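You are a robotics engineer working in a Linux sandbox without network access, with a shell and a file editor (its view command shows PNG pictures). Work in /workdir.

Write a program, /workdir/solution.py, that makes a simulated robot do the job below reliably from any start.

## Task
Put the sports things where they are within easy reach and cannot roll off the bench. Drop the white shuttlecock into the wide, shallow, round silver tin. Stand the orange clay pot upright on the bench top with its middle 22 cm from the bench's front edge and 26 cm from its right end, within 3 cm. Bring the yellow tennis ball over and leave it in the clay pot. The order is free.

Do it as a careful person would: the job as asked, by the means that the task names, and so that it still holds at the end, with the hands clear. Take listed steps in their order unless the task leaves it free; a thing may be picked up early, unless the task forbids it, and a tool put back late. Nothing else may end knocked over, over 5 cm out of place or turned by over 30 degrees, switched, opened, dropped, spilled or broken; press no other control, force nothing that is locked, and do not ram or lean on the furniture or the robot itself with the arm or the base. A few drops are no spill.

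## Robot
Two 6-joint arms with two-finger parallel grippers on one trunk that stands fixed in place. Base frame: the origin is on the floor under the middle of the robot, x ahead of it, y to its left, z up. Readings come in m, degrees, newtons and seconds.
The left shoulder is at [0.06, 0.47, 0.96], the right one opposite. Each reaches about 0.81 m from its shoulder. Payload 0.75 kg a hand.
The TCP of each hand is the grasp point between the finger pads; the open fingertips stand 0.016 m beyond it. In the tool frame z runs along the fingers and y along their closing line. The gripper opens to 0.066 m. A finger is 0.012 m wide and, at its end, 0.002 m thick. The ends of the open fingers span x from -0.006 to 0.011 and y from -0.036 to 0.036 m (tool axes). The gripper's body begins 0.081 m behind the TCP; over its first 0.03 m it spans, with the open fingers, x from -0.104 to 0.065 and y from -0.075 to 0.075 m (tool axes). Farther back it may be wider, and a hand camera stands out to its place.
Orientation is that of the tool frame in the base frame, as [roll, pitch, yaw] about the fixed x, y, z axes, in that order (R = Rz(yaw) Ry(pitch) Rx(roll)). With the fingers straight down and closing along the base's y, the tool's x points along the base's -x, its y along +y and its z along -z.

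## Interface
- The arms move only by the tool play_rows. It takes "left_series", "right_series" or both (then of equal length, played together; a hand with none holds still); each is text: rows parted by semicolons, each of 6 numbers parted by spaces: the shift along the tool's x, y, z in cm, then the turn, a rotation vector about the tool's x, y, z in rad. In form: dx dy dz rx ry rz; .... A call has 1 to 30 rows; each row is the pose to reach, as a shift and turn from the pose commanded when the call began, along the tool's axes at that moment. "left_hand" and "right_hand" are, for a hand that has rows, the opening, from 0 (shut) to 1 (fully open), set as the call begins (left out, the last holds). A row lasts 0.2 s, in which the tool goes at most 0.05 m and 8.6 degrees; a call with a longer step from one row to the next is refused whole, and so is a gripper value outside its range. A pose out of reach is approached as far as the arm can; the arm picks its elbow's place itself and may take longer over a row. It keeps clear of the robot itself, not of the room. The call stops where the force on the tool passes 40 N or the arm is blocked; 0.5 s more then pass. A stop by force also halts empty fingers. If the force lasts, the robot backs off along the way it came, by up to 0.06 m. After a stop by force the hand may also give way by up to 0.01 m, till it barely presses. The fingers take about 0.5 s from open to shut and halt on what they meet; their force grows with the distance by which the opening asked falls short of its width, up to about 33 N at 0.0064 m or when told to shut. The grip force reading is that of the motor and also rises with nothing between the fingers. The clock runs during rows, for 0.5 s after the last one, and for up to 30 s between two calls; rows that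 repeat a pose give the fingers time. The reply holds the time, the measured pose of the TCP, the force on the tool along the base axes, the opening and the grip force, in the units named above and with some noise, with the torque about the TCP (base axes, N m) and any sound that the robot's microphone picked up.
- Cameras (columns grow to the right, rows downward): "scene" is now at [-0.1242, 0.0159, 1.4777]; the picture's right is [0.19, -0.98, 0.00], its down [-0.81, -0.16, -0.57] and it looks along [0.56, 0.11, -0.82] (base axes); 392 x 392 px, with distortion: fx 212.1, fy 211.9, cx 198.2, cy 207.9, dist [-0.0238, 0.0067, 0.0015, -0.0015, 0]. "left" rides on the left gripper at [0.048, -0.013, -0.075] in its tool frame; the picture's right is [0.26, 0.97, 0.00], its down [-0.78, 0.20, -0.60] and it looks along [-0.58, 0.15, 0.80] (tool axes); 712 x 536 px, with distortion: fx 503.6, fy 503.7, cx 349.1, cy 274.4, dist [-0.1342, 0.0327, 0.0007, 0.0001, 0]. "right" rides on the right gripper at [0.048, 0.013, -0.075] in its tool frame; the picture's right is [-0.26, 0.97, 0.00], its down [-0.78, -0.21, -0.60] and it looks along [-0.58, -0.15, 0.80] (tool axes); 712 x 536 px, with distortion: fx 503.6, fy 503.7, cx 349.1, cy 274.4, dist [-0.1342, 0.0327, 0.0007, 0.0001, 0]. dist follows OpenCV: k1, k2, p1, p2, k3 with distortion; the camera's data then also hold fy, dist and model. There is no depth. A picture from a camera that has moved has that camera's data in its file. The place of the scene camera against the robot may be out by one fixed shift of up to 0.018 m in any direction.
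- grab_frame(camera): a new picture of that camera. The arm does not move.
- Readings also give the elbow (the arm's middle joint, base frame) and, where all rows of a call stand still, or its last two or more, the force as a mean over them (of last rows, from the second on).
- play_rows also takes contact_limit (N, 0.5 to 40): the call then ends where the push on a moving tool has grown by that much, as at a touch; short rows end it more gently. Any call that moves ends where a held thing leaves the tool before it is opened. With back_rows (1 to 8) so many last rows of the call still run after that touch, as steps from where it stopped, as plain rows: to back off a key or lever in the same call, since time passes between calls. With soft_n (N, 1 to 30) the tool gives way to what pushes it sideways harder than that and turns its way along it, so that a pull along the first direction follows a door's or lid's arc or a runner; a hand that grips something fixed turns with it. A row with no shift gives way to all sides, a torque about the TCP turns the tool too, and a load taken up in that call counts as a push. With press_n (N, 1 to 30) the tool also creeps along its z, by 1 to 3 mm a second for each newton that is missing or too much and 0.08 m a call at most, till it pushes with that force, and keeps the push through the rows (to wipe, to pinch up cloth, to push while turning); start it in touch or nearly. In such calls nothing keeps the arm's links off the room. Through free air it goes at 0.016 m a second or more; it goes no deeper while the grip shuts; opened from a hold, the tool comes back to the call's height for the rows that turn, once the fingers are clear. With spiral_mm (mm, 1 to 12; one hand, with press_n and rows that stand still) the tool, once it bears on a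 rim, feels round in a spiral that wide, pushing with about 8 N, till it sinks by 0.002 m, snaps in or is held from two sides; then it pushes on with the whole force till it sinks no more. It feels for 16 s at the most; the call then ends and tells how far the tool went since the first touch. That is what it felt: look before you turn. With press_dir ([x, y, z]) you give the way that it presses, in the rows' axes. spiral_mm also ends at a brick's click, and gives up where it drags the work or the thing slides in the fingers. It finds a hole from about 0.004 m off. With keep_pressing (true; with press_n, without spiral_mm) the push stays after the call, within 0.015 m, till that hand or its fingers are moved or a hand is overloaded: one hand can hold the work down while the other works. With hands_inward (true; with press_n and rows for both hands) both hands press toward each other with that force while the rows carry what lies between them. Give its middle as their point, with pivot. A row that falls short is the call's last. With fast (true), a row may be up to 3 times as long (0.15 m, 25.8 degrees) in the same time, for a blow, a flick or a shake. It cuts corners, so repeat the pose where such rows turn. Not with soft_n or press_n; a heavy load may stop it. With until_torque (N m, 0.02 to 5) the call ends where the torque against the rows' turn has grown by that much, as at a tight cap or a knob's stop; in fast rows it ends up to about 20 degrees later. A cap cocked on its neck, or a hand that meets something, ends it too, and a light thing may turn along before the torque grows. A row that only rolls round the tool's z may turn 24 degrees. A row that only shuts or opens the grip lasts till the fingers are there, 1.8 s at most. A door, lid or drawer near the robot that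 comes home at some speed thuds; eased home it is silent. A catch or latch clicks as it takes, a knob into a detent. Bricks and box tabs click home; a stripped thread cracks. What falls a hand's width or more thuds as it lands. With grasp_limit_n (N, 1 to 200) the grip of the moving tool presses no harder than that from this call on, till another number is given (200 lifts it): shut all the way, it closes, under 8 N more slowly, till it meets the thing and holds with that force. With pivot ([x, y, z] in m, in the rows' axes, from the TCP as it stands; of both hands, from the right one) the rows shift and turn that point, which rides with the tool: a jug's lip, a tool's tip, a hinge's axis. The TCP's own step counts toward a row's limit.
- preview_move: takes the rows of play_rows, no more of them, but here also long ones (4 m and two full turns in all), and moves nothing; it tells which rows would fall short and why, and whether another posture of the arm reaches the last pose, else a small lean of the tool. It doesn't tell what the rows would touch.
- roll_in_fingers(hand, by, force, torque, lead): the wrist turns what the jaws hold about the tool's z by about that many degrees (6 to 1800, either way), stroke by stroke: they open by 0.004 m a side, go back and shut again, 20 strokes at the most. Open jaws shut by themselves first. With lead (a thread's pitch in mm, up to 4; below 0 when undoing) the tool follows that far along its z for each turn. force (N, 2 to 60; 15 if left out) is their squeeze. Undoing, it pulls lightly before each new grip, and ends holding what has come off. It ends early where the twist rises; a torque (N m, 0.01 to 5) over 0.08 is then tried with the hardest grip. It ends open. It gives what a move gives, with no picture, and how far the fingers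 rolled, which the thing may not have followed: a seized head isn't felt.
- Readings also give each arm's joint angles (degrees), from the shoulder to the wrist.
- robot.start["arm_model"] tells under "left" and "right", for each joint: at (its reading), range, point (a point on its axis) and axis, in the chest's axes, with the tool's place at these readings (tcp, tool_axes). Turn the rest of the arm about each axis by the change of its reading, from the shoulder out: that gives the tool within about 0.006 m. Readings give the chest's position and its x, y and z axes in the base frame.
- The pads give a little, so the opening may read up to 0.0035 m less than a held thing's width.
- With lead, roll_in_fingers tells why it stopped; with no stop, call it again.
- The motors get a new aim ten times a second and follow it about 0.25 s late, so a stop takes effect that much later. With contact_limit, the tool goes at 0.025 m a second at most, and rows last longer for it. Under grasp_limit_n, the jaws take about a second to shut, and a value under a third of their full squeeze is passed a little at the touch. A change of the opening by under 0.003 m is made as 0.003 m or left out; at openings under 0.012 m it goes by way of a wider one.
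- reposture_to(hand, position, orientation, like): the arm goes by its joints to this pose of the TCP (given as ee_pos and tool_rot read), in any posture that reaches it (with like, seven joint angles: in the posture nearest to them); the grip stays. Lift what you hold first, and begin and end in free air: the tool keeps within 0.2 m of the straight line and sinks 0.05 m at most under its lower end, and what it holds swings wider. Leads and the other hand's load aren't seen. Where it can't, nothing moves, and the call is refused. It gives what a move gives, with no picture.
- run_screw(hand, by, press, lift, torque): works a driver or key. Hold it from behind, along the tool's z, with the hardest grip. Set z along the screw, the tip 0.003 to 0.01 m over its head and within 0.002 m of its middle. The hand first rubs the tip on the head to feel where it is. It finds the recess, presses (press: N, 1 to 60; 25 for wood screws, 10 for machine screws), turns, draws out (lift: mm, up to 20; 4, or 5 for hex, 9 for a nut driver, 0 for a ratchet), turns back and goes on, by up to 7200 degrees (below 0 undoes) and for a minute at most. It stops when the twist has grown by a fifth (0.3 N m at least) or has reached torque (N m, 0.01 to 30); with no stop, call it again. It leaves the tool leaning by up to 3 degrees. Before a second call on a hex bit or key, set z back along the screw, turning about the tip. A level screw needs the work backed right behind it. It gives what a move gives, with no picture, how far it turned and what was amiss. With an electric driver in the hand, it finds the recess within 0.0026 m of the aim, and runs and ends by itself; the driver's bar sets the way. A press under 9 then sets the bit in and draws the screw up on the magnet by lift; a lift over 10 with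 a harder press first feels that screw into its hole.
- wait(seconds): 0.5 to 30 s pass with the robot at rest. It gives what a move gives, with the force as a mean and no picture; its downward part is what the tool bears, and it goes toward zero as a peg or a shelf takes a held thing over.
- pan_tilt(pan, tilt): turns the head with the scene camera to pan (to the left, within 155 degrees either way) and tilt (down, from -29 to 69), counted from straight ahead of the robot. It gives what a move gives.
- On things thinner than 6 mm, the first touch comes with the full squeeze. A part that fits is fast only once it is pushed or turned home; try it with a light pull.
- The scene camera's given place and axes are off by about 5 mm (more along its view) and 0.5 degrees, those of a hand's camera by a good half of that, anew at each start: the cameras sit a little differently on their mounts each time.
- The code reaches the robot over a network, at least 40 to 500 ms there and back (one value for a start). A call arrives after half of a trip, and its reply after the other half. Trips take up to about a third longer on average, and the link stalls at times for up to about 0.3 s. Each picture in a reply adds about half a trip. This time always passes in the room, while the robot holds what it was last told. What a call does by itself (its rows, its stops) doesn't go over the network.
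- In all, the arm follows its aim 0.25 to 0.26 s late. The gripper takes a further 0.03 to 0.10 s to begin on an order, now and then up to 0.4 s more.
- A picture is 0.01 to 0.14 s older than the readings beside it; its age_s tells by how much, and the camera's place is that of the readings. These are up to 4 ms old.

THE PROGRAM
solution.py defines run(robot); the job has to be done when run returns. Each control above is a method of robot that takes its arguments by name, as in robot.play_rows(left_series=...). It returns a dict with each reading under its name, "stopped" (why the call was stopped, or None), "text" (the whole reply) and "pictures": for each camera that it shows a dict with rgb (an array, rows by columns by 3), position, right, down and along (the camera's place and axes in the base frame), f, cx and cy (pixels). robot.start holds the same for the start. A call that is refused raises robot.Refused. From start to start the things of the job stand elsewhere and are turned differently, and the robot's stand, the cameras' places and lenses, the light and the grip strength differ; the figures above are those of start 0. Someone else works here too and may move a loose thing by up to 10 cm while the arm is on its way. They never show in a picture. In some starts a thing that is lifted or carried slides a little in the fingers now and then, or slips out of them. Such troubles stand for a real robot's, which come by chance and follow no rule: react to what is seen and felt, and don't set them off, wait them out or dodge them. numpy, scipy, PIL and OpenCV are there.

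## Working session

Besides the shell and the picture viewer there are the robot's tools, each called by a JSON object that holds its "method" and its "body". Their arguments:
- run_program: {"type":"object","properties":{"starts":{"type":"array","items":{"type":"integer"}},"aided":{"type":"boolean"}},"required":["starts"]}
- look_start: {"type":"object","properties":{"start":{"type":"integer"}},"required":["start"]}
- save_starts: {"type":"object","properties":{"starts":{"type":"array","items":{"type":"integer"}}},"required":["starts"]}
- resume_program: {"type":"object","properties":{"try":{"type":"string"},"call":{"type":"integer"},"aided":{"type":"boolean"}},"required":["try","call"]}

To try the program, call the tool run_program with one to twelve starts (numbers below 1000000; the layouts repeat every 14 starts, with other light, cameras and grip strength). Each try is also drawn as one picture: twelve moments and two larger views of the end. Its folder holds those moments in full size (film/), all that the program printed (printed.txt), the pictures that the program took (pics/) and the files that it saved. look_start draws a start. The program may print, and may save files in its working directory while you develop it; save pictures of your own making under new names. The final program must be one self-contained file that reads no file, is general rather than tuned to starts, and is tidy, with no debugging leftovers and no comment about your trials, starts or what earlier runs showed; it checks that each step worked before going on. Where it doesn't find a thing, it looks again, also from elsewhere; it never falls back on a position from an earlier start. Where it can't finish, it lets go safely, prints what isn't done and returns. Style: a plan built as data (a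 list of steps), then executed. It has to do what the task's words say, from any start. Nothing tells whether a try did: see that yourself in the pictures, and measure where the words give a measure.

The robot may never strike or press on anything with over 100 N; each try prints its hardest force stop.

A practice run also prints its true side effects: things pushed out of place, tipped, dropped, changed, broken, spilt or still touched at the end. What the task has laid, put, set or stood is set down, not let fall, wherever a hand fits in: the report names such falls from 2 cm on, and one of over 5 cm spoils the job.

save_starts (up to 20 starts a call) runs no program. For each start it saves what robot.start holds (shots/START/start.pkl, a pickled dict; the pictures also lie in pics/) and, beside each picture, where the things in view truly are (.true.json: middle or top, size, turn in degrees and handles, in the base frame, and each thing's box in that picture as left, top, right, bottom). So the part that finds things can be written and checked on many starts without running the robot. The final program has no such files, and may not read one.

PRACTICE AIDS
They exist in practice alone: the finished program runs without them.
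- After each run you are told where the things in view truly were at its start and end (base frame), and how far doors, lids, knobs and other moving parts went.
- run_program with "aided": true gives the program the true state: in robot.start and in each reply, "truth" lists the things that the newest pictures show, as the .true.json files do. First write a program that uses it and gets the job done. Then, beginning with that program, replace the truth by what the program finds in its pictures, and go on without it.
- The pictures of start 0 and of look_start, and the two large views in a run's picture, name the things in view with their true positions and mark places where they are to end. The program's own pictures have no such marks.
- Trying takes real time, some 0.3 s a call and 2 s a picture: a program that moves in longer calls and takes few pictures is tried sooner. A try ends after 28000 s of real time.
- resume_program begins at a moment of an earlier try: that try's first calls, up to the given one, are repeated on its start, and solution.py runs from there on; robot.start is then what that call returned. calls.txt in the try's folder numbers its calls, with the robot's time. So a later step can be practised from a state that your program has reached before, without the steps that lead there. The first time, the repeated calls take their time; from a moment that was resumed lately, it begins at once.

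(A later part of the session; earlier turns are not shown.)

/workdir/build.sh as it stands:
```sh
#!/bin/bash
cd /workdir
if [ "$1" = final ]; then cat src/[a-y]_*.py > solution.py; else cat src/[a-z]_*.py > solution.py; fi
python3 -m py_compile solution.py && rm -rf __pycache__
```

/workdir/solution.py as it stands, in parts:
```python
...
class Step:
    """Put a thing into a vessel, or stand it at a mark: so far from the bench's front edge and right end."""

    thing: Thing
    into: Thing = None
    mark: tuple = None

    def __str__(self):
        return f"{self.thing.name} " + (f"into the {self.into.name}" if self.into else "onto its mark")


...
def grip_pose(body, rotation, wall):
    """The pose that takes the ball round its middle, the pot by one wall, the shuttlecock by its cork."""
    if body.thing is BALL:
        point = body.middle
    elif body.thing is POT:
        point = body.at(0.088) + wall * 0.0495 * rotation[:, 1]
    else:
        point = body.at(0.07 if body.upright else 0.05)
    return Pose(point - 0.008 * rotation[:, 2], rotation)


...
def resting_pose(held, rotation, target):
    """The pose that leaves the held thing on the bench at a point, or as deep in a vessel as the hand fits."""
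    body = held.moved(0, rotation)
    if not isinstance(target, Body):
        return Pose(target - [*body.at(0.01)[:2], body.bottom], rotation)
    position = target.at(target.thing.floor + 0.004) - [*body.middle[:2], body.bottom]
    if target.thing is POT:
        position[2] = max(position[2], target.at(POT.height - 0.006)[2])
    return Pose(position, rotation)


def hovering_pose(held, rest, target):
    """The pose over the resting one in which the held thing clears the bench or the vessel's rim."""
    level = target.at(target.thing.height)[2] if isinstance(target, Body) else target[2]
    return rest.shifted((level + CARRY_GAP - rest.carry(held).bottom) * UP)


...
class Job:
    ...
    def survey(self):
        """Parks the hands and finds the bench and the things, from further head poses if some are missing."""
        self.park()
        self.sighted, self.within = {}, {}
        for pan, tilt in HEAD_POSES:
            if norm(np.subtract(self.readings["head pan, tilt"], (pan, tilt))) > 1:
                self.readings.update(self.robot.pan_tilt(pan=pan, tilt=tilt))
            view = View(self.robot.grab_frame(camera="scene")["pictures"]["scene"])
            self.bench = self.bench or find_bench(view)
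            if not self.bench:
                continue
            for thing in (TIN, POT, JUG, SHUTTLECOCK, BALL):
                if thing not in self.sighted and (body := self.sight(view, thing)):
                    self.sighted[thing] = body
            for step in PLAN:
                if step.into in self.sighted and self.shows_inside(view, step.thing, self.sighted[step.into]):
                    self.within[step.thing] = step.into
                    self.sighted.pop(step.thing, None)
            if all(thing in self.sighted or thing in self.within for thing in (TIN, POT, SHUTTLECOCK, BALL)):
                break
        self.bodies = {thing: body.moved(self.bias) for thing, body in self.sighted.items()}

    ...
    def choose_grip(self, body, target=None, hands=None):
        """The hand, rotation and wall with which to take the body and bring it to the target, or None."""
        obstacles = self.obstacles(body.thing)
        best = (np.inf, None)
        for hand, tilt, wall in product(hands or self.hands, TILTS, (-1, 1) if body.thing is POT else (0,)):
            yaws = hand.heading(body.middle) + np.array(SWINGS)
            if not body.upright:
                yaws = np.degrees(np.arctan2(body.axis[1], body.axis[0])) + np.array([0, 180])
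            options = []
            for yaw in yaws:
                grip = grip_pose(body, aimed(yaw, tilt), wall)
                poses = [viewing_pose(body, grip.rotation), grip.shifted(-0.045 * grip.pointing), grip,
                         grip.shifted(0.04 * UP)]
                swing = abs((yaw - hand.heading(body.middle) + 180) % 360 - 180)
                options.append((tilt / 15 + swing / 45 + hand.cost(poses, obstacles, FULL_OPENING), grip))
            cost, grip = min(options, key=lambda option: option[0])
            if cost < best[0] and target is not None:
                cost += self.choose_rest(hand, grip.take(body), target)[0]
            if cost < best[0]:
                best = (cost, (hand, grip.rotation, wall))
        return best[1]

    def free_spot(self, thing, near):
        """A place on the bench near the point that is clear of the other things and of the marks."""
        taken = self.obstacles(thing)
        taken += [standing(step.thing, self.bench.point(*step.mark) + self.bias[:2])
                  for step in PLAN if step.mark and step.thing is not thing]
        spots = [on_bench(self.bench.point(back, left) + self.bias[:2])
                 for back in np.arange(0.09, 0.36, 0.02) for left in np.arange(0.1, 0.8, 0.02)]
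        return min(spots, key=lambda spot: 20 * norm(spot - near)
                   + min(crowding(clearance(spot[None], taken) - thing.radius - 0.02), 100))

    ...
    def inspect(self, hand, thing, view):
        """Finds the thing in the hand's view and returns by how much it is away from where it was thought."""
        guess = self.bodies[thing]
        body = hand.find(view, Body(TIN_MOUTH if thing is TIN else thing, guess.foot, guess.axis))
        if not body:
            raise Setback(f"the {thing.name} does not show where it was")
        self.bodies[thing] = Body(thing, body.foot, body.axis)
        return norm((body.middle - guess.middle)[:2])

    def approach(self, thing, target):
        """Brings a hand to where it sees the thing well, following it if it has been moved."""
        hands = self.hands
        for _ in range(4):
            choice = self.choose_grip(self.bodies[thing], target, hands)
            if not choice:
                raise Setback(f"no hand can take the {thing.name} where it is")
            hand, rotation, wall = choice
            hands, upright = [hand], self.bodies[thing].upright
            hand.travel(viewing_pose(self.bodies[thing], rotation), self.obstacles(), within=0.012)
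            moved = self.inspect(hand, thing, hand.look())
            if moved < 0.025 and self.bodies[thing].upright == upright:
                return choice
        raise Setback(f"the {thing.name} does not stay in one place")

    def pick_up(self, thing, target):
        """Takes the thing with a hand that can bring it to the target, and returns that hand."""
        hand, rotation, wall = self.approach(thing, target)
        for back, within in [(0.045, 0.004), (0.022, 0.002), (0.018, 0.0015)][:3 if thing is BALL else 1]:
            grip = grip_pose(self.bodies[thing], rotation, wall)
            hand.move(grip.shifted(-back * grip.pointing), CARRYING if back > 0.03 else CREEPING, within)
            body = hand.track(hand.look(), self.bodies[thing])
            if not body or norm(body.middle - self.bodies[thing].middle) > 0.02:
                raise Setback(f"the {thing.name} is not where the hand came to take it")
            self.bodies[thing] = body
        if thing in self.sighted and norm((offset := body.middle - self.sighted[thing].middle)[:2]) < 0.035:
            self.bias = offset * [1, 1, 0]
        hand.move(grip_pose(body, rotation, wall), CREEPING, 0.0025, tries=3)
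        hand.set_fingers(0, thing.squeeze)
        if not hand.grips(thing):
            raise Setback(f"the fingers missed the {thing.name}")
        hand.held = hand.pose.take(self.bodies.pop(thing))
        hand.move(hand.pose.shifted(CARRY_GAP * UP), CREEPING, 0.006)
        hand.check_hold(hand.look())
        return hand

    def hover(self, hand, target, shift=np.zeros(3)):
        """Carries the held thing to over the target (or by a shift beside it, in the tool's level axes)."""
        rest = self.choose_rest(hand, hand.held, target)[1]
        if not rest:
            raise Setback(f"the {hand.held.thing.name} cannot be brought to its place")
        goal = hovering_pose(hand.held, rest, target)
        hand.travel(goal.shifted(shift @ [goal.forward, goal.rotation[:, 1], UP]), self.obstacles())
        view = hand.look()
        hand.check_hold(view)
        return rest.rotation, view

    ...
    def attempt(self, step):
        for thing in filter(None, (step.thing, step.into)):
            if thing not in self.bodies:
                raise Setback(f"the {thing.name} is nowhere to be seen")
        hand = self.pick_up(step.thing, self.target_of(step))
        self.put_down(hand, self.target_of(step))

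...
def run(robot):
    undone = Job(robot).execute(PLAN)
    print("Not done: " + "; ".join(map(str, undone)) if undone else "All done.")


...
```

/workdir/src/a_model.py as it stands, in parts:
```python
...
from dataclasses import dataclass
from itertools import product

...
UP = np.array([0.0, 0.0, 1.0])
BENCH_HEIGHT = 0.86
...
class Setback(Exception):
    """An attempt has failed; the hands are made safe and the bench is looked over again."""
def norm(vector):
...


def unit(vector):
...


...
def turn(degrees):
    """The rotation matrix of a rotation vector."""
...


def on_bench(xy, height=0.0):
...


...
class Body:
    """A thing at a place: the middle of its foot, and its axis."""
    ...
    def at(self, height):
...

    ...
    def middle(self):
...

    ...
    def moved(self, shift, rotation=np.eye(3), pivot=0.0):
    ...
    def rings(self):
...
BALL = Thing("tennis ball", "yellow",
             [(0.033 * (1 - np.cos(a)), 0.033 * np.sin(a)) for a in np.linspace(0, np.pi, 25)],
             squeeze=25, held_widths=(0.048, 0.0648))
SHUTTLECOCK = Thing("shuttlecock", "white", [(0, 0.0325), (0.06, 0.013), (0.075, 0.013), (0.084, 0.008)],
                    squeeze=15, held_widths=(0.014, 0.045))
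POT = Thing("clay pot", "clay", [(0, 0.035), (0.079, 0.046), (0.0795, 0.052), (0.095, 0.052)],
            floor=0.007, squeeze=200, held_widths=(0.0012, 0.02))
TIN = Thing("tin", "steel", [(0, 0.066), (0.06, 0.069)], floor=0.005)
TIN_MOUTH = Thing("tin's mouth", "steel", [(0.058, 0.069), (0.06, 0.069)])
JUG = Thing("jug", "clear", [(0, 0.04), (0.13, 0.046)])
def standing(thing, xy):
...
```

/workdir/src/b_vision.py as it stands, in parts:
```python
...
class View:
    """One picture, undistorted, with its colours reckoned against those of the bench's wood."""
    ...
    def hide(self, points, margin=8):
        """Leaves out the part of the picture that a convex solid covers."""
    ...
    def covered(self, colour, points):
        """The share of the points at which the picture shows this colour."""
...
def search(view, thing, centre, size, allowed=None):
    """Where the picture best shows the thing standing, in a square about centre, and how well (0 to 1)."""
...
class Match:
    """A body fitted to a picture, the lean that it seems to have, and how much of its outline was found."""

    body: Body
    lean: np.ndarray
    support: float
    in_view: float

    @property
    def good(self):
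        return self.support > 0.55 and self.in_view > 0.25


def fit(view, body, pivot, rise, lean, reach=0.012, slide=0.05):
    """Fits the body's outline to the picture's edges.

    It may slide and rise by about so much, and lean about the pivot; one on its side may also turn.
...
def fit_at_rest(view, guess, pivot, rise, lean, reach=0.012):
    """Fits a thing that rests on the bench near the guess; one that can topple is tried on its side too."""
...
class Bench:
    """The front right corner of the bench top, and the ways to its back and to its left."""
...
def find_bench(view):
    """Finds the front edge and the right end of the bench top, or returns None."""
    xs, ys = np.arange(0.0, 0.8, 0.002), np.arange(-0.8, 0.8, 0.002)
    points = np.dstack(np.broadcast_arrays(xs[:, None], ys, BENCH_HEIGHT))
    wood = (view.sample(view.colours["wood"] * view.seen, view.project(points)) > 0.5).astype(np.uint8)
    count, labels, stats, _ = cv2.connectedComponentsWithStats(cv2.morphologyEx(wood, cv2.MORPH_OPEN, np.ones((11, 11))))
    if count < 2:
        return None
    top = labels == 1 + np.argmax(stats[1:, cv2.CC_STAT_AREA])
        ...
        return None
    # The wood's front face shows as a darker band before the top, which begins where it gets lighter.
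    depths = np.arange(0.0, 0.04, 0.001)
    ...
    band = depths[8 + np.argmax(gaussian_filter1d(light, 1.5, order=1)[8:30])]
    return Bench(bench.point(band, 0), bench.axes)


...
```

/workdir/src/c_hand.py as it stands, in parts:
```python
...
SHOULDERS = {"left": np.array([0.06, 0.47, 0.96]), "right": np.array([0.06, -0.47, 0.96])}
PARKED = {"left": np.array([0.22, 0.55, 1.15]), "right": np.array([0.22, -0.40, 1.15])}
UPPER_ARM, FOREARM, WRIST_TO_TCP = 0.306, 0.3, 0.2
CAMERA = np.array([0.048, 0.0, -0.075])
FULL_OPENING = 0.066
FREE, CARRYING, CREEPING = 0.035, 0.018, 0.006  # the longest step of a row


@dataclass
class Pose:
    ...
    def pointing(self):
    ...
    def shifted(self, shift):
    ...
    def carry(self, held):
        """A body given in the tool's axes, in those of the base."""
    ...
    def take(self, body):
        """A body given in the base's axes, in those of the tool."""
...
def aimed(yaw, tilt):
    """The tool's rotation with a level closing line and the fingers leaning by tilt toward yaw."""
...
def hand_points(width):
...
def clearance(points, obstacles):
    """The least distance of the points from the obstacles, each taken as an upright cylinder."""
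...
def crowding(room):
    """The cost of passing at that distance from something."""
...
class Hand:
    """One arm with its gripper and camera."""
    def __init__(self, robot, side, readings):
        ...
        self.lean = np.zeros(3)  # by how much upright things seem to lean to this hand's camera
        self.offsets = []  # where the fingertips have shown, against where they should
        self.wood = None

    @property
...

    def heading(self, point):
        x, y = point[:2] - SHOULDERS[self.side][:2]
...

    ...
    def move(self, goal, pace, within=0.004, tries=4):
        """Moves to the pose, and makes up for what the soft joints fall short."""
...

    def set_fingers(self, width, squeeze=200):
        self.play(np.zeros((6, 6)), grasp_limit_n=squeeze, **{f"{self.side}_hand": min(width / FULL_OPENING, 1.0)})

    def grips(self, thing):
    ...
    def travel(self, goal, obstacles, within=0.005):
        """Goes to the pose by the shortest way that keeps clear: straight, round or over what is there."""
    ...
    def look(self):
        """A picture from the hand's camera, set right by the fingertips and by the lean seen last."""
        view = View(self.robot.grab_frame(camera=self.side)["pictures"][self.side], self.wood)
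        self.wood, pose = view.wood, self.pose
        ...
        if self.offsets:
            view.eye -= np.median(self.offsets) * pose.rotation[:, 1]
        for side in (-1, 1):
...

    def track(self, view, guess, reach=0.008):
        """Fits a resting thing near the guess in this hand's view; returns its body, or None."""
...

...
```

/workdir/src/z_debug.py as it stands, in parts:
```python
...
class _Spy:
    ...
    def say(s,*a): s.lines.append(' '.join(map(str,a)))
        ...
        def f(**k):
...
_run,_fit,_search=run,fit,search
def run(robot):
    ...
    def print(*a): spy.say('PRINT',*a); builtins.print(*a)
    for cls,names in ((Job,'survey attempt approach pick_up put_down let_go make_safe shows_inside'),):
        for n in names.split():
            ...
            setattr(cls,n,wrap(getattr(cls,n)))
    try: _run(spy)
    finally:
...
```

View /workdir/m1.png

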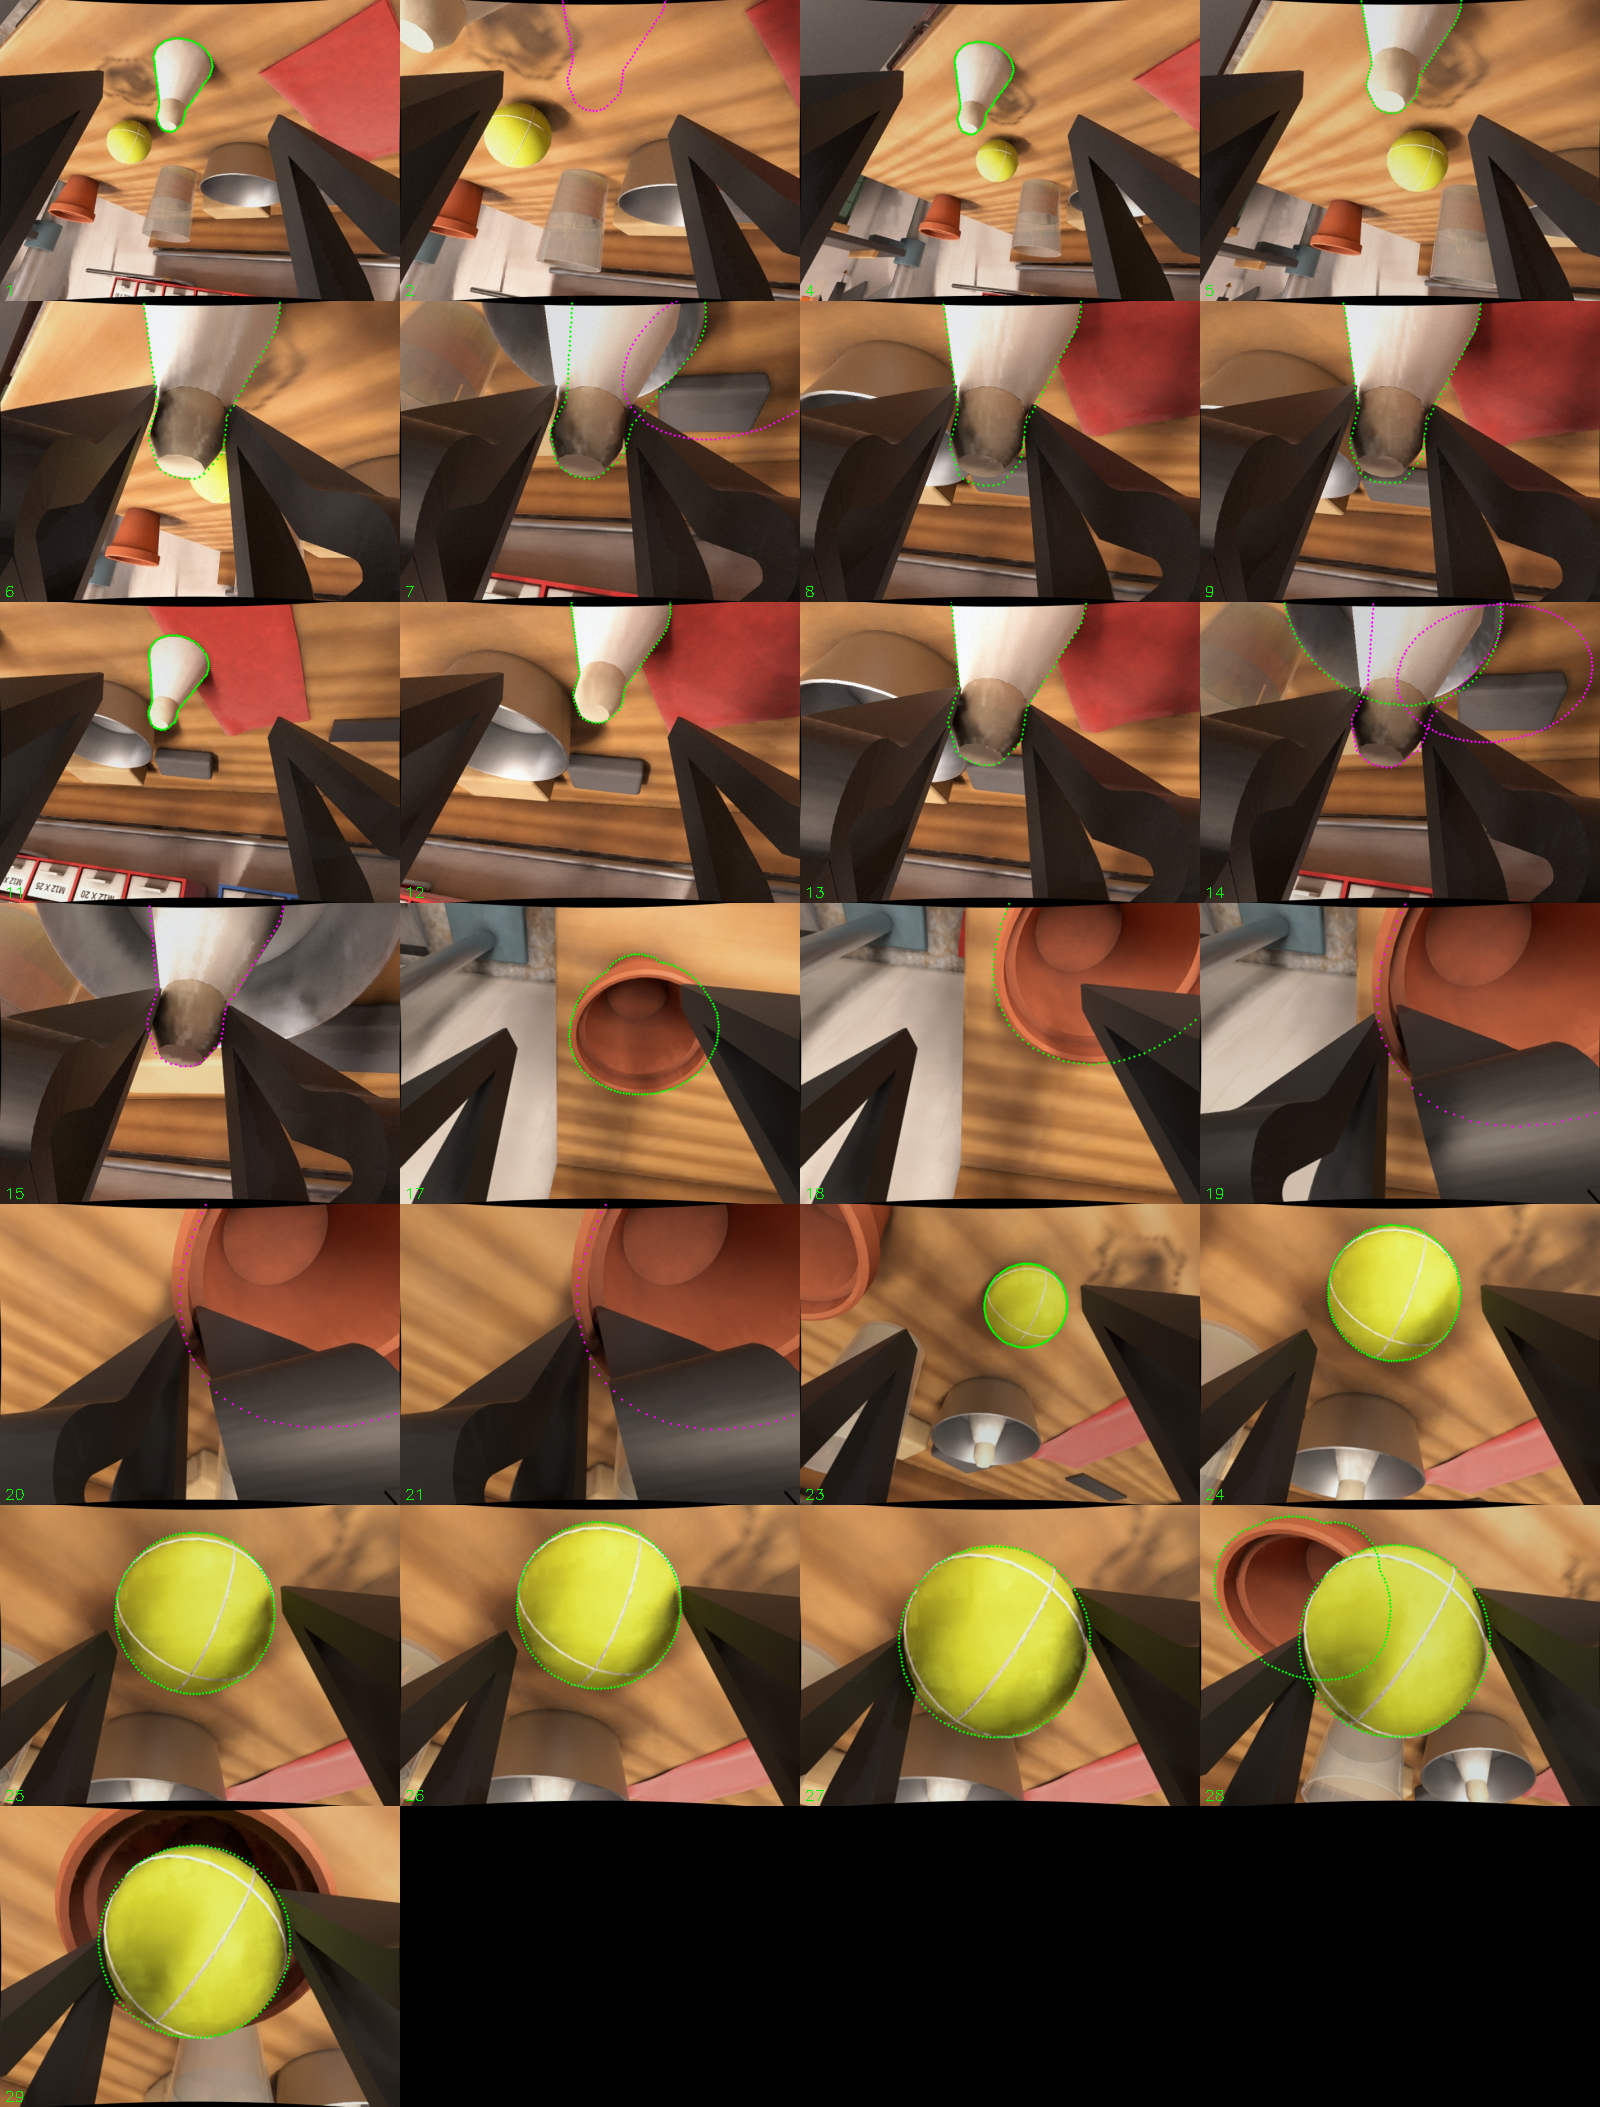

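View /workdir/runs/007_start3/film.png

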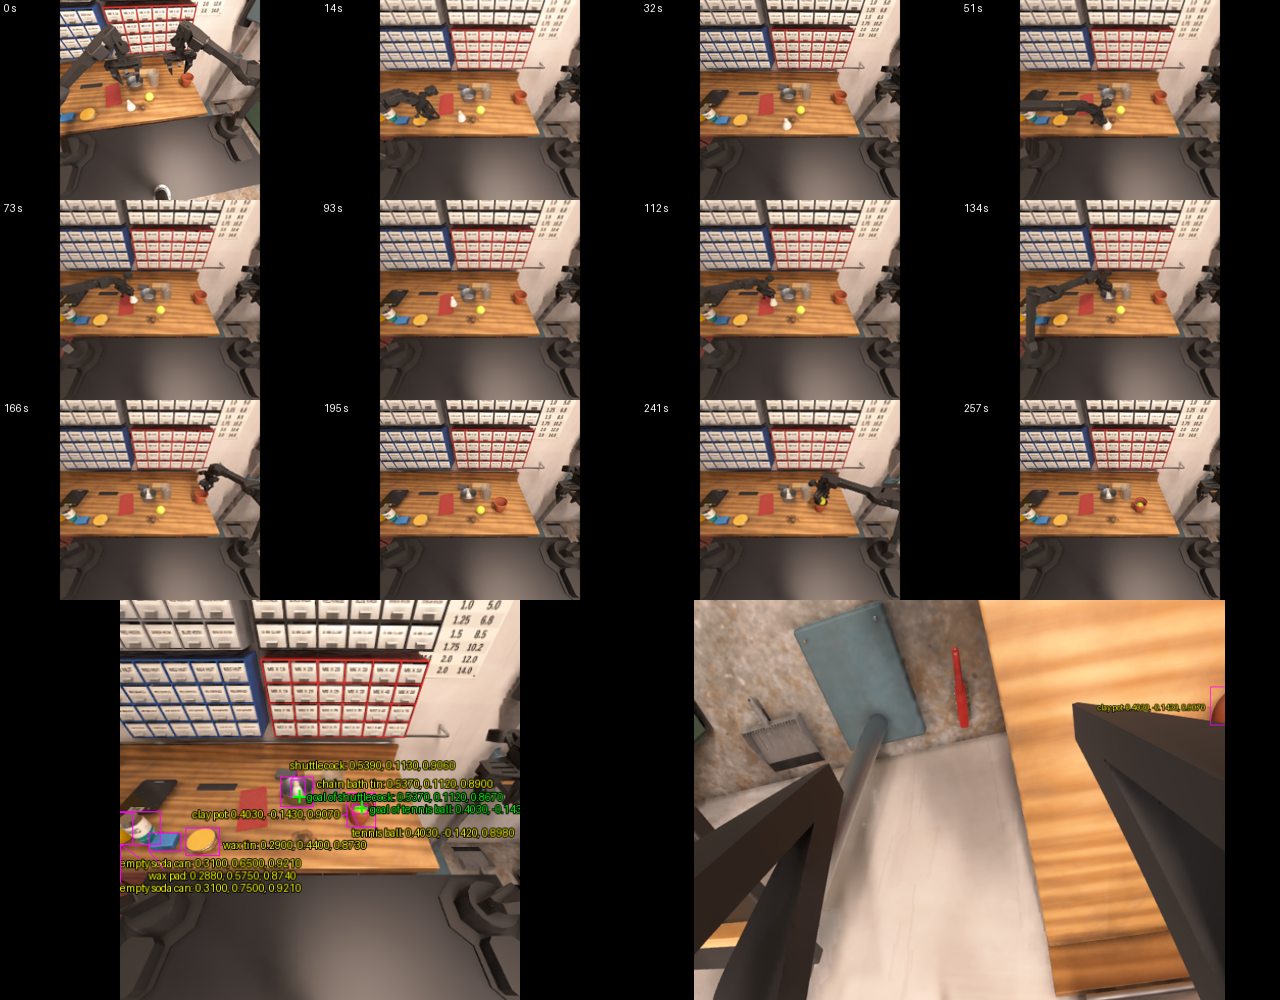

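```bash
cd /workdir && cp -r src src_v1 && python3 - <<'EOF'
import re
p='src/c_hand.py'; s=open(p).read()
s=s.replace('''        self.offsets = []  # where the fingertips have shown, against where they should
''','''        self.offsets = []  # where the fingertips have shown, against where they should
        self.level = 0.0  # by how much the bench top seems higher to this hand than it is
''')
s=s.replace('''    @property
    def forward(self):
        return np.cross(self.rotation[:, 1], UP)
''','''    @property
    def sideways(self):
        return self.rotation[:, 1]

    @property
    def forward(self):
        return np.cross(self.sideways, UP)
''')
s=s.replace('''    def heading(self, point):''','''    @property
    def push(self):
        """The upward force on the tool, the joints' friction included."""
        return self.readings[f"{self.side}_ft_force"][2]

    def heading(self, point):''')
s=s.replace('''    def set_fingers(self, width''','''    def lower(self, goal):
        """Goes down to the pose in short steps, or until the hand bears on something."""
        pushes = []
        for _ in range(8):
            height = self.pose.position[2] - goal.position[2]
            if height < 0.002 or (pushes and pushes[-1] > max(pushes[0], FRICTION) + TOUCH):
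                return
            self.step(goal.shifted(max(height - 0.012, 0) * UP), CREEPING)
            pushes.append(self.push)

    def set_fingers(self, width''')
s=s.replace('''FREE, CARRYING, CREEPING = 0.035, 0.018, 0.006  # the longest step of a row
''','''FREE, CARRYING, CREEPING = 0.035, 0.018, 0.006  # the longest step of a row
FRICTION, TOUCH = 6.0, 7.0  # newtons that a sinking hand reads in free air, and more when it bears on something
''')
s=s.replace("np.median(self.offsets) * pose.rotation[:, 1]","np.median(self.offsets) * pose.sideways")
i=s.index("    def track(self, view"); 
s=s[:i]+'''    def track(self, view, *guesses, reach=0.008):
        """Fits a resting thing near one of the guesses in this hand's view; returns its body, or None."""
        matches = [fit_at_rest(view, guess, self.pose.position, 0.006, 2.5, reach) for guess in guesses]
        match = max(matches, key=lambda match: match.good * match.support)
        if not match.good:
            return None
        self.lean += match.lean
        return match.body

    def find(self, view, guess):
        """Like track, for a thing that may have been moved."""
        found, score = search(view, guess.thing, guess.middle, 0.16)
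        others = [guess.moved((found.middle - guess.middle) * [1, 1, 0])] if score > 0.3 else []
        return self.track(view, guess, *others, reach=0.016)

    def check_hold(self):
        """Sees how the held thing now sits in the fingers; returns the view with that thing left out."""
        view, pose = self.look(), self.pose
        body = pose.carry(self.held)
        match = fit(view, body, pose.position, 0.006, 8, reach=0.012, slide=0.006)
        if match.good and match.support > 0.8:
            body = match.body.moved(0, turn(match.lean), pose.position)
            self.held = pose.take(body)
        view.hide(body.rings())
        return view

    def hide_in(self, view, bias):
        """Leaves the hand, its forearm and what it holds out of a view from the head."""
        pose = self.pose
        ends = np.array([self.readings[f"{self.side}_elbow"], pose.position - WRIST_TO_TCP * pose.pointing])
        parts = [pose.points(hand_points(self.width)), ends[:, None] + 0.05 * np.vstack([np.eye(3), -np.eye(3)])]
        for points in parts + ([pose.carry(self.held).rings()] if self.held else []):
            view.hide(points - bias, margin=2)
'''
open(p,'w').write(s)

p='src/b_vision.py'; s=open(p).read()
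s=s.replace('''    return Bench(bench.point(band, 0), bench.axes)''','''    return Bench(bench.point(band + 0.004, 0), bench.axes)''')
s=s.replace("# The wood's front face shows as a darker band before the top, which begins where it gets lighter.","# The wood's front face shows as a darker band; the top begins just behind where it gets lighter.")
open(p,'w').write(s)
EOF
cat > src/d_job.py <<'EOF'

# ------------------------------------------------------------------------------------- the job

@dataclass(frozen=True)
class Step:
    """Put a thing into a vessel, or stand it at a mark: so far from the bench's front edge and right end."""

    thing: Thing
    into: Thing = None
    mark: tuple = None

    def __str__(self):
        return f"{self.thing.name} " + (f"into the {self.into.name}" if self.into else "onto its mark")


PLAN = [
    Step(SHUTTLECOCK, into=TIN),
    Step(POT, mark=(0.22, 0.26)),
    Step(BALL, into=POT),
]
MARK_TOLERANCE = 0.014
ATTEMPTS = 7  # for each step
HEAD_POSES = [(0, 48), (-18, 54), (30, 45)]  # pan and tilt
LOOKOUTS = [("right", [0.42, -0.36, 1.15], 80), ("left", [0.42, 0.42, 1.15], -80), ("left", [0.36, 0.4, 1.15], 45)]
BETWEEN_THE_ARMS = np.array([0.32, 0.0, BENCH_HEIGHT])
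TILTS = range(0, 51, 5)
SWINGS = range(-75, 76, 15)
CARRY_GAP = 0.028  # between a carried thing and what it passes over


def grip_pose(body, rotation, wall):
    """The pose that takes the ball round its middle, the pot by one wall, the shuttlecock by its cork."""
    if body.thing is BALL:
        point = body.middle
    elif body.thing is POT:
        point = body.at(0.088) + wall * 0.0495 * rotation[:, 1]
    else:
        point = body.at(0.069)
    return Pose(point - 0.008 * rotation[:, 2], rotation)


def viewing_pose(body, rotation, height=None):
    """A pose from which the camera sees the body just beyond the fingertips; by default over all loose things."""
    height = height or BENCH_HEIGHT + max(0.145, body.thing.height + 0.09)
    sight = rotation @ [-np.sin(np.radians(25)), 0, np.cos(np.radians(25))]
    eye = rotation @ CAMERA
    return Pose(body.middle + sight * (height - body.middle[2] + eye[2]) / sight[2] - eye, rotation)


def resting_pose(held, rotation, target):
    """The pose that leaves the held thing on the bench at a point, or as deep in a vessel as the hand fits."""
    body = held.moved(0, rotation)
    if not isinstance(target, Body):
        return Pose(target - [*body.at(0.01)[:2], body.bottom], rotation)
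    position = target.at(target.thing.floor + 0.003) - [*body.middle[:2], body.bottom]
    if target.thing is POT:
        position[2] = max(position[2], target.at(POT.height - 0.01)[2])
    return Pose(position, rotation)


def hovering_pose(held, rotation, target):
    """The pose over the resting one in which the held thing clears the bench or the vessel's rim."""
    rest = resting_pose(held, rotation, target)
    level = target.at(target.thing.height)[2] if isinstance(target, Body) else target[2]
    return rest.shifted((level + CARRY_GAP - rest.carry(held).bottom) * UP)


def sight(view, thing, bench, slack=0.0):
    """The thing as a view of the bench shows it, or None; the view's height may be out by the slack."""
    guess, score = search(view, TIN_MOUTH if thing is TIN else thing, bench.point(0.28, 0.55), 0.65, bench.holds)
    if score < 0.3:
        return None
    match = fit_at_rest(view, guess, guess.foot, slack, 0)
    return Body(thing, match.body.foot, match.body.axis) if match.good and match.support > 0.65 else None


def shows_inside(view, thing, vessel):
    grid = np.mgrid[-1:1:0.08, -1:1:0.08].reshape(2, -1).T
    mouth = grid[norm(grid) < 0.85] * vessel.thing.radius
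    share = view.covered(thing.colour, vessel.at(vessel.thing.height) + np.c_[mouth, np.zeros(len(mouth))])
    return vessel.upright and share > 0.1


class Job:
    def __init__(self, robot, plan):
        self.robot, self.plan = robot, plan
        self.readings = dict(robot.start)
        self.hands = {side: Hand(robot, side, self.readings) for side in SHOULDERS}
        self.bench = None
        self.sighted = {}  # the things as the head camera shows them
        self.bodies = {}  # the same as the hands find them, or should
        self.within = {}  # the vessel that a thing is in
        self.bias = np.zeros(3)  # from the head camera's places to those of the hands

    # -- looking the bench over

    def obstacles(self, *leaving_out):
        return [body for thing, body in self.bodies.items() if thing not in leaving_out]

    def park(self):
        for side, hand in self.hands.items():
            if norm(hand.pose.position - PARKED[side]) > 0.03:
                hand.travel(Pose(PARKED[side], aimed(0, 0)), self.obstacles(), within=0.02)

    def head_view(self, pan, tilt):
        if norm(np.subtract(self.readings["head pan, tilt"], (pan, tilt))) > 1:
            self.readings.update(self.robot.pan_tilt(pan=pan, tilt=tilt))
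        view = View(self.robot.grab_frame(camera="scene")["pictures"]["scene"])
        for hand in self.hands.values():
            hand.hide_in(view, self.bias)
        return view

    def views(self):
        """Views of the bench, each with its slack: from the head in several poses, then from the hands."""
        for pan, tilt in HEAD_POSES:
            yield self.head_view(pan, tilt), 0.0
        for side, position, yaw in LOOKOUTS if self.bench else []:
            self.hands[side].travel(Pose(np.array(position), aimed(yaw, 0)), self.obstacles(), within=0.02)
            view = self.hands[side].look()
            view.eye -= self.bias
            self.park()
            yield view, 0.015

    def survey(self):
        """Parks the hands and finds the bench and the things, taking further views while some are missing."""
        self.park()
        self.sighted, self.within = {}, {}
        vessels = {step.thing: step.into for step in self.plan if step.into}
        for view, slack in self.views():
            self.bench = self.bench or find_bench(view)
            if not self.bench:
                continue
            shown = {}
            for thing in (JUG, *vessels.values(), *vessels):
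                if shown.get(vessels.get(thing)) and shows_inside(view, thing, shown[vessels[thing]]):
                    self.within[thing] = vessels[thing]
                else:
                    shown[thing] = sight(view, thing, self.bench, slack)
            self.sighted = {thing: body for thing, body in (*shown.items(), *self.sighted.items())
                            if body and thing not in self.within}
            self.bodies = {thing: body.moved(self.bias) for thing, body in self.sighted.items()}
            if {*vessels, *vessels.values()} <= {*self.sighted, *self.within}:
                return

    def holds(self, step):
        if step.into:
            return self.within.get(step.thing) is step.into
        body = self.sighted.get(step.thing)
        return bool(body) and body.upright and norm(body.foot[:2] - self.bench.point(*step.mark)) < MARK_TOLERANCE

    # -- choosing how to do it

    def spot(self, from_front, from_right):
        return on_bench(self.bench.point(from_front, from_right) + self.bias[:2])

    def free_spot(self, thing, near):
        """A place on the bench near the point that is clear of the other things and of the marks."""
        taken = self.obstacles(thing)
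        taken += [standing(step.thing, self.spot(*step.mark)) for step in self.plan
                  if step.mark and step.thing is not thing]
        spots = [self.spot(back, left) for back in np.arange(0.09, 0.36, 0.02) for left in np.arange(0.1, 1.0, 0.02)]
        return min(spots, key=lambda spot: 20 * norm(spot - near)
                   + min(crowding(clearance(spot[None], taken) - thing.radius - 0.035), 100))

    def choose_rest(self, hand, held, target):
        """The cost and the hand's rotation of the best way to leave the held thing at the target."""
        vessel = target.thing if isinstance(target, Body) else None
        heading = hand.heading(target.foot if vessel else target)
        obstacles = self.obstacles(held.thing, vessel)
        best = (np.inf, None)
        for tilt, swing in product(range(0, 16, 5) if vessel is POT else TILTS, SWINGS):
            rotation = aimed(heading + swing, tilt)
            if held.thing is BALL:
                cost = tilt / (4 if vessel else 15)
            else:
                slant = np.degrees(np.arccos(np.clip((rotation @ held.axis)[2], -1, 1)))
                cost = min(slant, abs(slant - 105)) / (5 if vessel else 2)
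            cost += abs(swing) / 45
            if cost < best[0]:
                poses = [resting_pose(held, rotation, target), hovering_pose(held, rotation, target)]
                best = min(best, (cost + hand.cost(poses, obstacles, FULL_OPENING), rotation), key=itemgetter(0))
        return best

    def choose_grip(self, body, target, hands):
        """The hand, rotation and wall with which to take the body and bring it to the target, or None."""
        obstacles = self.obstacles(body.thing)
        best = (np.inf, None)
        for hand, tilt, wall in product(hands, TILTS, (-1, 1) if body.thing is POT else (0,)):
            yaws = hand.heading(body.middle) + np.array(SWINGS)
            if not body.upright:
                yaws = np.degrees(np.arctan2(body.axis[1], body.axis[0])) + np.array([0, 180])
            options = []
            for yaw in yaws:
                grip = grip_pose(body, aimed(yaw, tilt), wall)
                poses = [viewing_pose(body, grip.rotation), grip.shifted(-0.045 * grip.pointing), grip,
                         grip.shifted(0.04 * UP)]
                swing = abs((yaw - hand.heading(body.middle) + 180) % 360 - 180)
                options.append((tilt / 15 + swing / 45 + hand.cost(poses, obstacles, FULL_OPENING), grip))
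            cost, grip = min(options, key=itemgetter(0))
            if cost < best[0]:
                cost += self.choose_rest(hand, grip.take(body), target)[0]
                best = min(best, (cost, (hand, grip.rotation, wall)), key=itemgetter(0))
        return best[1]

    # -- taking a thing

    def inspect(self, hand, thing, view):
        """Finds the thing in the hand's view and tells whether it still is as it was thought to be."""
        guess = self.bodies[thing]
        body = hand.find(view, guess)
        if not body:
            raise Setback(f"the {thing.name} does not show where it was")
        self.bodies[thing] = body
        return norm((body.middle - guess.middle)[:2]) < 0.025 and body.axis @ guess.axis > 0.9

    def approach(self, thing, target):
        """Brings a hand to where it sees the thing well, following it if it has been moved."""
        hands = self.hands.values()
        for _ in range(4):
            choice = self.choose_grip(self.bodies[thing], target, hands)
            if not choice:
                raise Setback(f"no hand can take the {thing.name} where it is")
            hand, rotation, _ = choice
            hands = [hand]
            hand.travel(viewing_pose(self.bodies[thing], rotation), self.obstacles(), within=0.012)
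            if self.inspect(hand, thing, hand.look()):
                return choice
        raise Setback(f"the {thing.name} does not stay in one place")

    def pick_up(self, thing, target):
        """Takes the thing with a hand that can bring it to the target, and returns that hand."""
        hand, rotation, wall = self.approach(thing, target)
        for back, within in [(0.045, 0.004), (0.022, 0.002), (0.016, 0.0015)][:3 if thing is BALL else 1]:
            grip = grip_pose(self.bodies[thing], rotation, wall)
            hand.move(grip.shifted(-back * grip.pointing), CARRYING if back > 0.03 else CREEPING, within)
            body = hand.track(hand.look(), self.bodies[thing])
            if not body or norm(body.middle - self.bodies[thing].middle) > 0.02:
                raise Setback(f"the {thing.name} is not where the hand came to take it")
            self.bodies[thing] = body
        hand.level = body.bottom - BENCH_HEIGHT
        offset = (body.middle - self.sighted[thing].middle) * [1, 1, 0]
        if norm(offset - self.bias) < 0.03:
            self.bias = offset
        hand.move(grip_pose(body, rotation, wall), CREEPING, 0.0025, tries=3)
        hand.set_fingers(0, thing.squeeze)
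        if not hand.grips(thing):
            raise Setback(f"the fingers missed the {thing.name}")
        hand.held = hand.pose.take(self.bodies.pop(thing))
        self.bodies = {other: self.sighted[other].moved(self.bias + hand.level * UP) for other in self.bodies}
        hand.move(hand.pose.shifted(CARRY_GAP * UP), CREEPING, 0.008)
        hand.check_hold()
        return hand

    # -- leaving it

    def rest_rotation(self, hand, target):
        rotation = self.choose_rest(hand, hand.held, target)[1]
        if rotation is None:
            raise Setback(f"the {hand.held.thing.name} cannot be brought to its place")
        return rotation

    def line_up(self, hand, vessel):
        """Brings the held thing over the vessel, following it if it is moved; returns the hand's rotation."""
        for _ in range(4):
            rotation = self.rest_rotation(hand, self.bodies[vessel])
            if vessel is POT:  # it leaves the fingers little room, so the hand measures it from beside first
                height = hovering_pose(hand.held, rotation, self.bodies[POT]).position[2]
                behind = viewing_pose(self.bodies[POT], rotation, height)
                hand.travel(min((behind.shifted(side * 0.065 * behind.sideways) for side in (-1, 1)),
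                                key=lambda pose: 10 * norm(pose.position - hand.pose.position)
                                + hand.cost([pose], self.obstacles(), hand.width, hand.held)), self.obstacles(), 0.01)
                if not self.inspect(hand, POT, hand.check_hold()):
                    continue
            hand.travel(hovering_pose(hand.held, rotation, self.bodies[vessel]), self.obstacles(), 0.003)
            body = sight(self.head_view(*HEAD_POSES[0]), vessel, self.bench)
            if not body:
                raise Setback(f"the {vessel.name} does not show under the hand")
            last, self.sighted[vessel] = self.sighted[vessel], body
            if norm(body.foot - last.foot) < 0.008:
                return rotation
            self.bodies[vessel] = body.moved(self.bias + hand.level * UP)
        raise Setback(f"the {vessel.name} does not stay in one place")

    def put_into(self, hand, vessel):
        rotation = self.line_up(hand, vessel)
        if vessel is POT:
            over = hovering_pose(hand.held, rotation, self.bodies[POT])
            hand.move(over.shifted(-1.5 * CARRY_GAP * UP), CREEPING, 0.0025)
            self.bodies[POT] = hand.track(hand.check_hold(), self.bodies[POT], reach=0.006) or self.bodies[POT]
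        hand.lower(resting_pose(hand.held, rotation, self.bodies[vessel]))
        self.let_go(hand)

    def put_down(self, hand, spot):
        target = spot + hand.level * UP
        rotation = self.rest_rotation(hand, target)
        hand.travel(hovering_pose(hand.held, rotation, target), self.obstacles(), 0.004)
        hand.check_hold()
        hand.lower(resting_pose(hand.held, rotation, target))
        self.let_go(hand)

    @staticmethod
    def let_go(hand):
        """Opens the fingers just enough, and draws the hand back and up."""
        held, hand.held = hand.held, None
        hand.set_fingers(FULL_OPENING if held is None else hand.width + 0.024)
        pose = hand.pose
        hand.move(pose.shifted(-0.04 * unit(pose.pointing - UP)), CREEPING, 0.012)
        hand.move(pose.shifted(-0.1 * unit(pose.pointing - 0.3 * UP)), CARRYING, 0.02)
        hand.set_fingers(FULL_OPENING)

    # -- the steps

    def set_aside(self, thing, near):
        spot = self.free_spot(thing, near)
        self.put_down(self.pick_up(thing, spot), spot)

    def attempt(self, step):
        """Does the step, or what has to come before: clearing its mark, or handing its thing to the other arm."""
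        for thing in filter(None, (step.thing, step.into)):
            if thing not in self.bodies:
                raise Setback(f"the {thing.name} is nowhere to be seen")
            if thing.floor and not self.bodies[thing].upright:
                raise Setback(f"the {thing.name} lies on its side")
        target = self.bodies[step.into] if step.into else self.spot(*step.mark)
        for thing in (BALL, SHUTTLECOCK) if step.mark else ():
            if thing in self.bodies and clearance(target[None], [self.bodies[thing]]) < step.thing.radius + 0.015:
                return self.set_aside(thing, self.bodies[thing].foot)
        if not self.choose_grip(self.bodies[step.thing], target, self.hands.values()):
            return self.set_aside(step.thing, BETWEEN_THE_ARMS)
        hand = self.pick_up(step.thing, target)
        if step.into:
            return self.put_into(hand, step.into)
        return self.put_down(hand, self.spot(*step.mark))

    def make_safe(self, hand):
        """Sets down what the hand still holds, and draws it up from the bench."""
        for _ in range(3):
            try:
                if hand.held:
                    self.put_down(hand, self.free_spot(hand.held.thing, hand.pose.carry(hand.held).foot))
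                elif hand.width < FULL_OPENING - 0.002 or hand.pose.position[2] < BENCH_HEIGHT + 0.14:
                    self.let_go(hand)
                return
            except Setback as setback:
                print(f"While making the {hand.side} hand safe: {setback}")

    def execute(self):
        """Does the steps that do not hold, until all do or their attempts are spent; returns those left."""
        attempts = dict.fromkeys(self.plan, 0)
        undone = self.plan
        for _ in range((ATTEMPTS + 1) * len(self.plan)):
            try:
                self.survey()
                undone = [step for step in self.plan if not self.holds(step)]
                step = next((step for step in undone if attempts[step] < ATTEMPTS), None)
                if not step:
                    break
                attempts[step] += 1
                self.attempt(step)
            except Setback as setback:
                print(f"Setback: {setback}")
                for hand in self.hands.values():
                    self.make_safe(hand)
        return undone


def run(robot):
    undone = Job(robot, PLAN).execute()
    print("Not done: " + "; ".join(map(str, undone)) if undone else "All done.")
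EOF
sed -i 's/^from itertools import product$/from itertools import product\nfrom operator import itemgetter/' src/a_model.py
python3 - <<'EOF'
p='/workdir/src/z_debug.py'; s=open(p).read()
i=s.index("    for cls,names in"); j=s.index("    try: _run(spy)")
s=s[:i]+'''    for n in 'survey attempt approach pick_up put_down put_into set_aside'.split():
        def wrap(f,n=n):
            def g(*a,**k):
                spy.say('>',n,*[x for x in a[1:] if isinstance(x,Step)]); r=f(*a,**k)
                if n=='approach': spy.say('    choice',r[0].side,'tilt %.0f'%np.degrees(np.arccos(-r[1][2,2])),'yaw %.0f'%np.degrees(np.arctan2(-r[1][0,1],r[1][1,1])),r[2])
                if n=='survey' and a[0].bench: spy.say('    mark',a[0].bench.point(.22,.26)*1000,'bias',a[0].bias*1000)
                return r
            return g
        setattr(Job,n,wrap(getattr(Job,n)))
    _lg=Job.let_go
    def lg(h): spy.say('> let_go', 'tilt %.0f'%np.degrees(np.arccos(-h.pose.pointing[2]))); _lg(h)
    Job.let_go=staticmethod(lg)
    _cov=View.covered
    def cov(v,c,p): r=_cov(v,c,p); spy.say('    inside',c,'%.2f'%r); return r
    View.covered=cov
    if '_prelude' in globals(): _prelude(spy)
'''+s[j:]
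open(p,'w').write(s)
EOF
./build.sh && cat dev/t5.py dev/t3.py
```

```text
exec(open('/workdir/dev/load.py').read())
class R: pass
for i in range(14):
    s,T=shot(f'shots/{i}'); r=R(); r.start=s; j=Job(r)
    j.bench=Bench(np.array([0.19,T['parts bench top']['top'][1]-0.7]),np.eye(2))
    j.bodies={th:standing(th,T[NAMES[th]]['centre']) for th in (BALL,SHUTTLECOCK,POT,TIN,JUG)}
    line=f'{i:2d}'; t0=time.time()
    for st in PLAN:
        b=j.bodies[st.thing]; tg=j.target_of(st); c=j.choose_grip(b,tg)
        if c:
            h,Rm,w=c; g=grip_pose(b,Rm,w); cost,rest=j.choose_rest(h,g.take(b),tg)
            f=lambda p:'t%2.0f s%3.0f'%(np.degrees(np.arccos(-p.pointing[2])),np.degrees(np.arctan2(p.forward[1],p.forward[0]))-h.heading(p.position))
            line+=f' | {h.side[0]} {f(g)} w{w:2d} -> {f(rest)} c{cost:.1f}'
        else: line+=' | NONE'
        if st.into: j.bodies.pop(st.thing)
        else: j.bodies[st.thing]=standing(st.thing,tg)
    print(line,'%.1fs'%(time.time()-t0))
exec(open('/workdir/dev/load.py').read())
import collections
E=collections.defaultdict(list)
for d in sorted(glob.glob('shots/*')):
    s,T=shot(d); t0=time.time()
    v=View(s['pictures']['scene']); B=find_bench(v)
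    if B is None: print(d,'no bench'); continue
    true=np.array([0.19,T['parts bench top']['top'][1]-0.7]); goal=true+[0.22,0.26]
    bias=B.point(0.22,0.26)-goal; E['bias'].append(np.r_[bias*1000,0,0])
    for th in (BALL,SHUTTLECOCK,POT,TIN_MOUTH,JUG):
        if NAMES[th] not in T: continue
        b,sc=search(v,th,B.point(0.28,0.5),0.55,B.holds)
        m=fit(v,b,b.foot,0,0)
        e=(m.body.foot[:2]-T[NAMES[th]]['centre'][:2]-bias)*1000
        if norm(e)>25: print(d,th.name,e,round(sc,2),round(m.support,2))
        else: E[th.name].append(np.r_[e,sc*100,m.support*100])
    for h in('left','right'):
        o=finger_offset(View(s['pictures'][h]),*rpose(s,h))
        if o is not None: E[h].append([o*1000])
for k,a in E.items(): print(k,len(a),'mean',np.mean(a,0),'sd',np.std(a,0),'min',np.min(a,0),'max',np.max(a,0))
```

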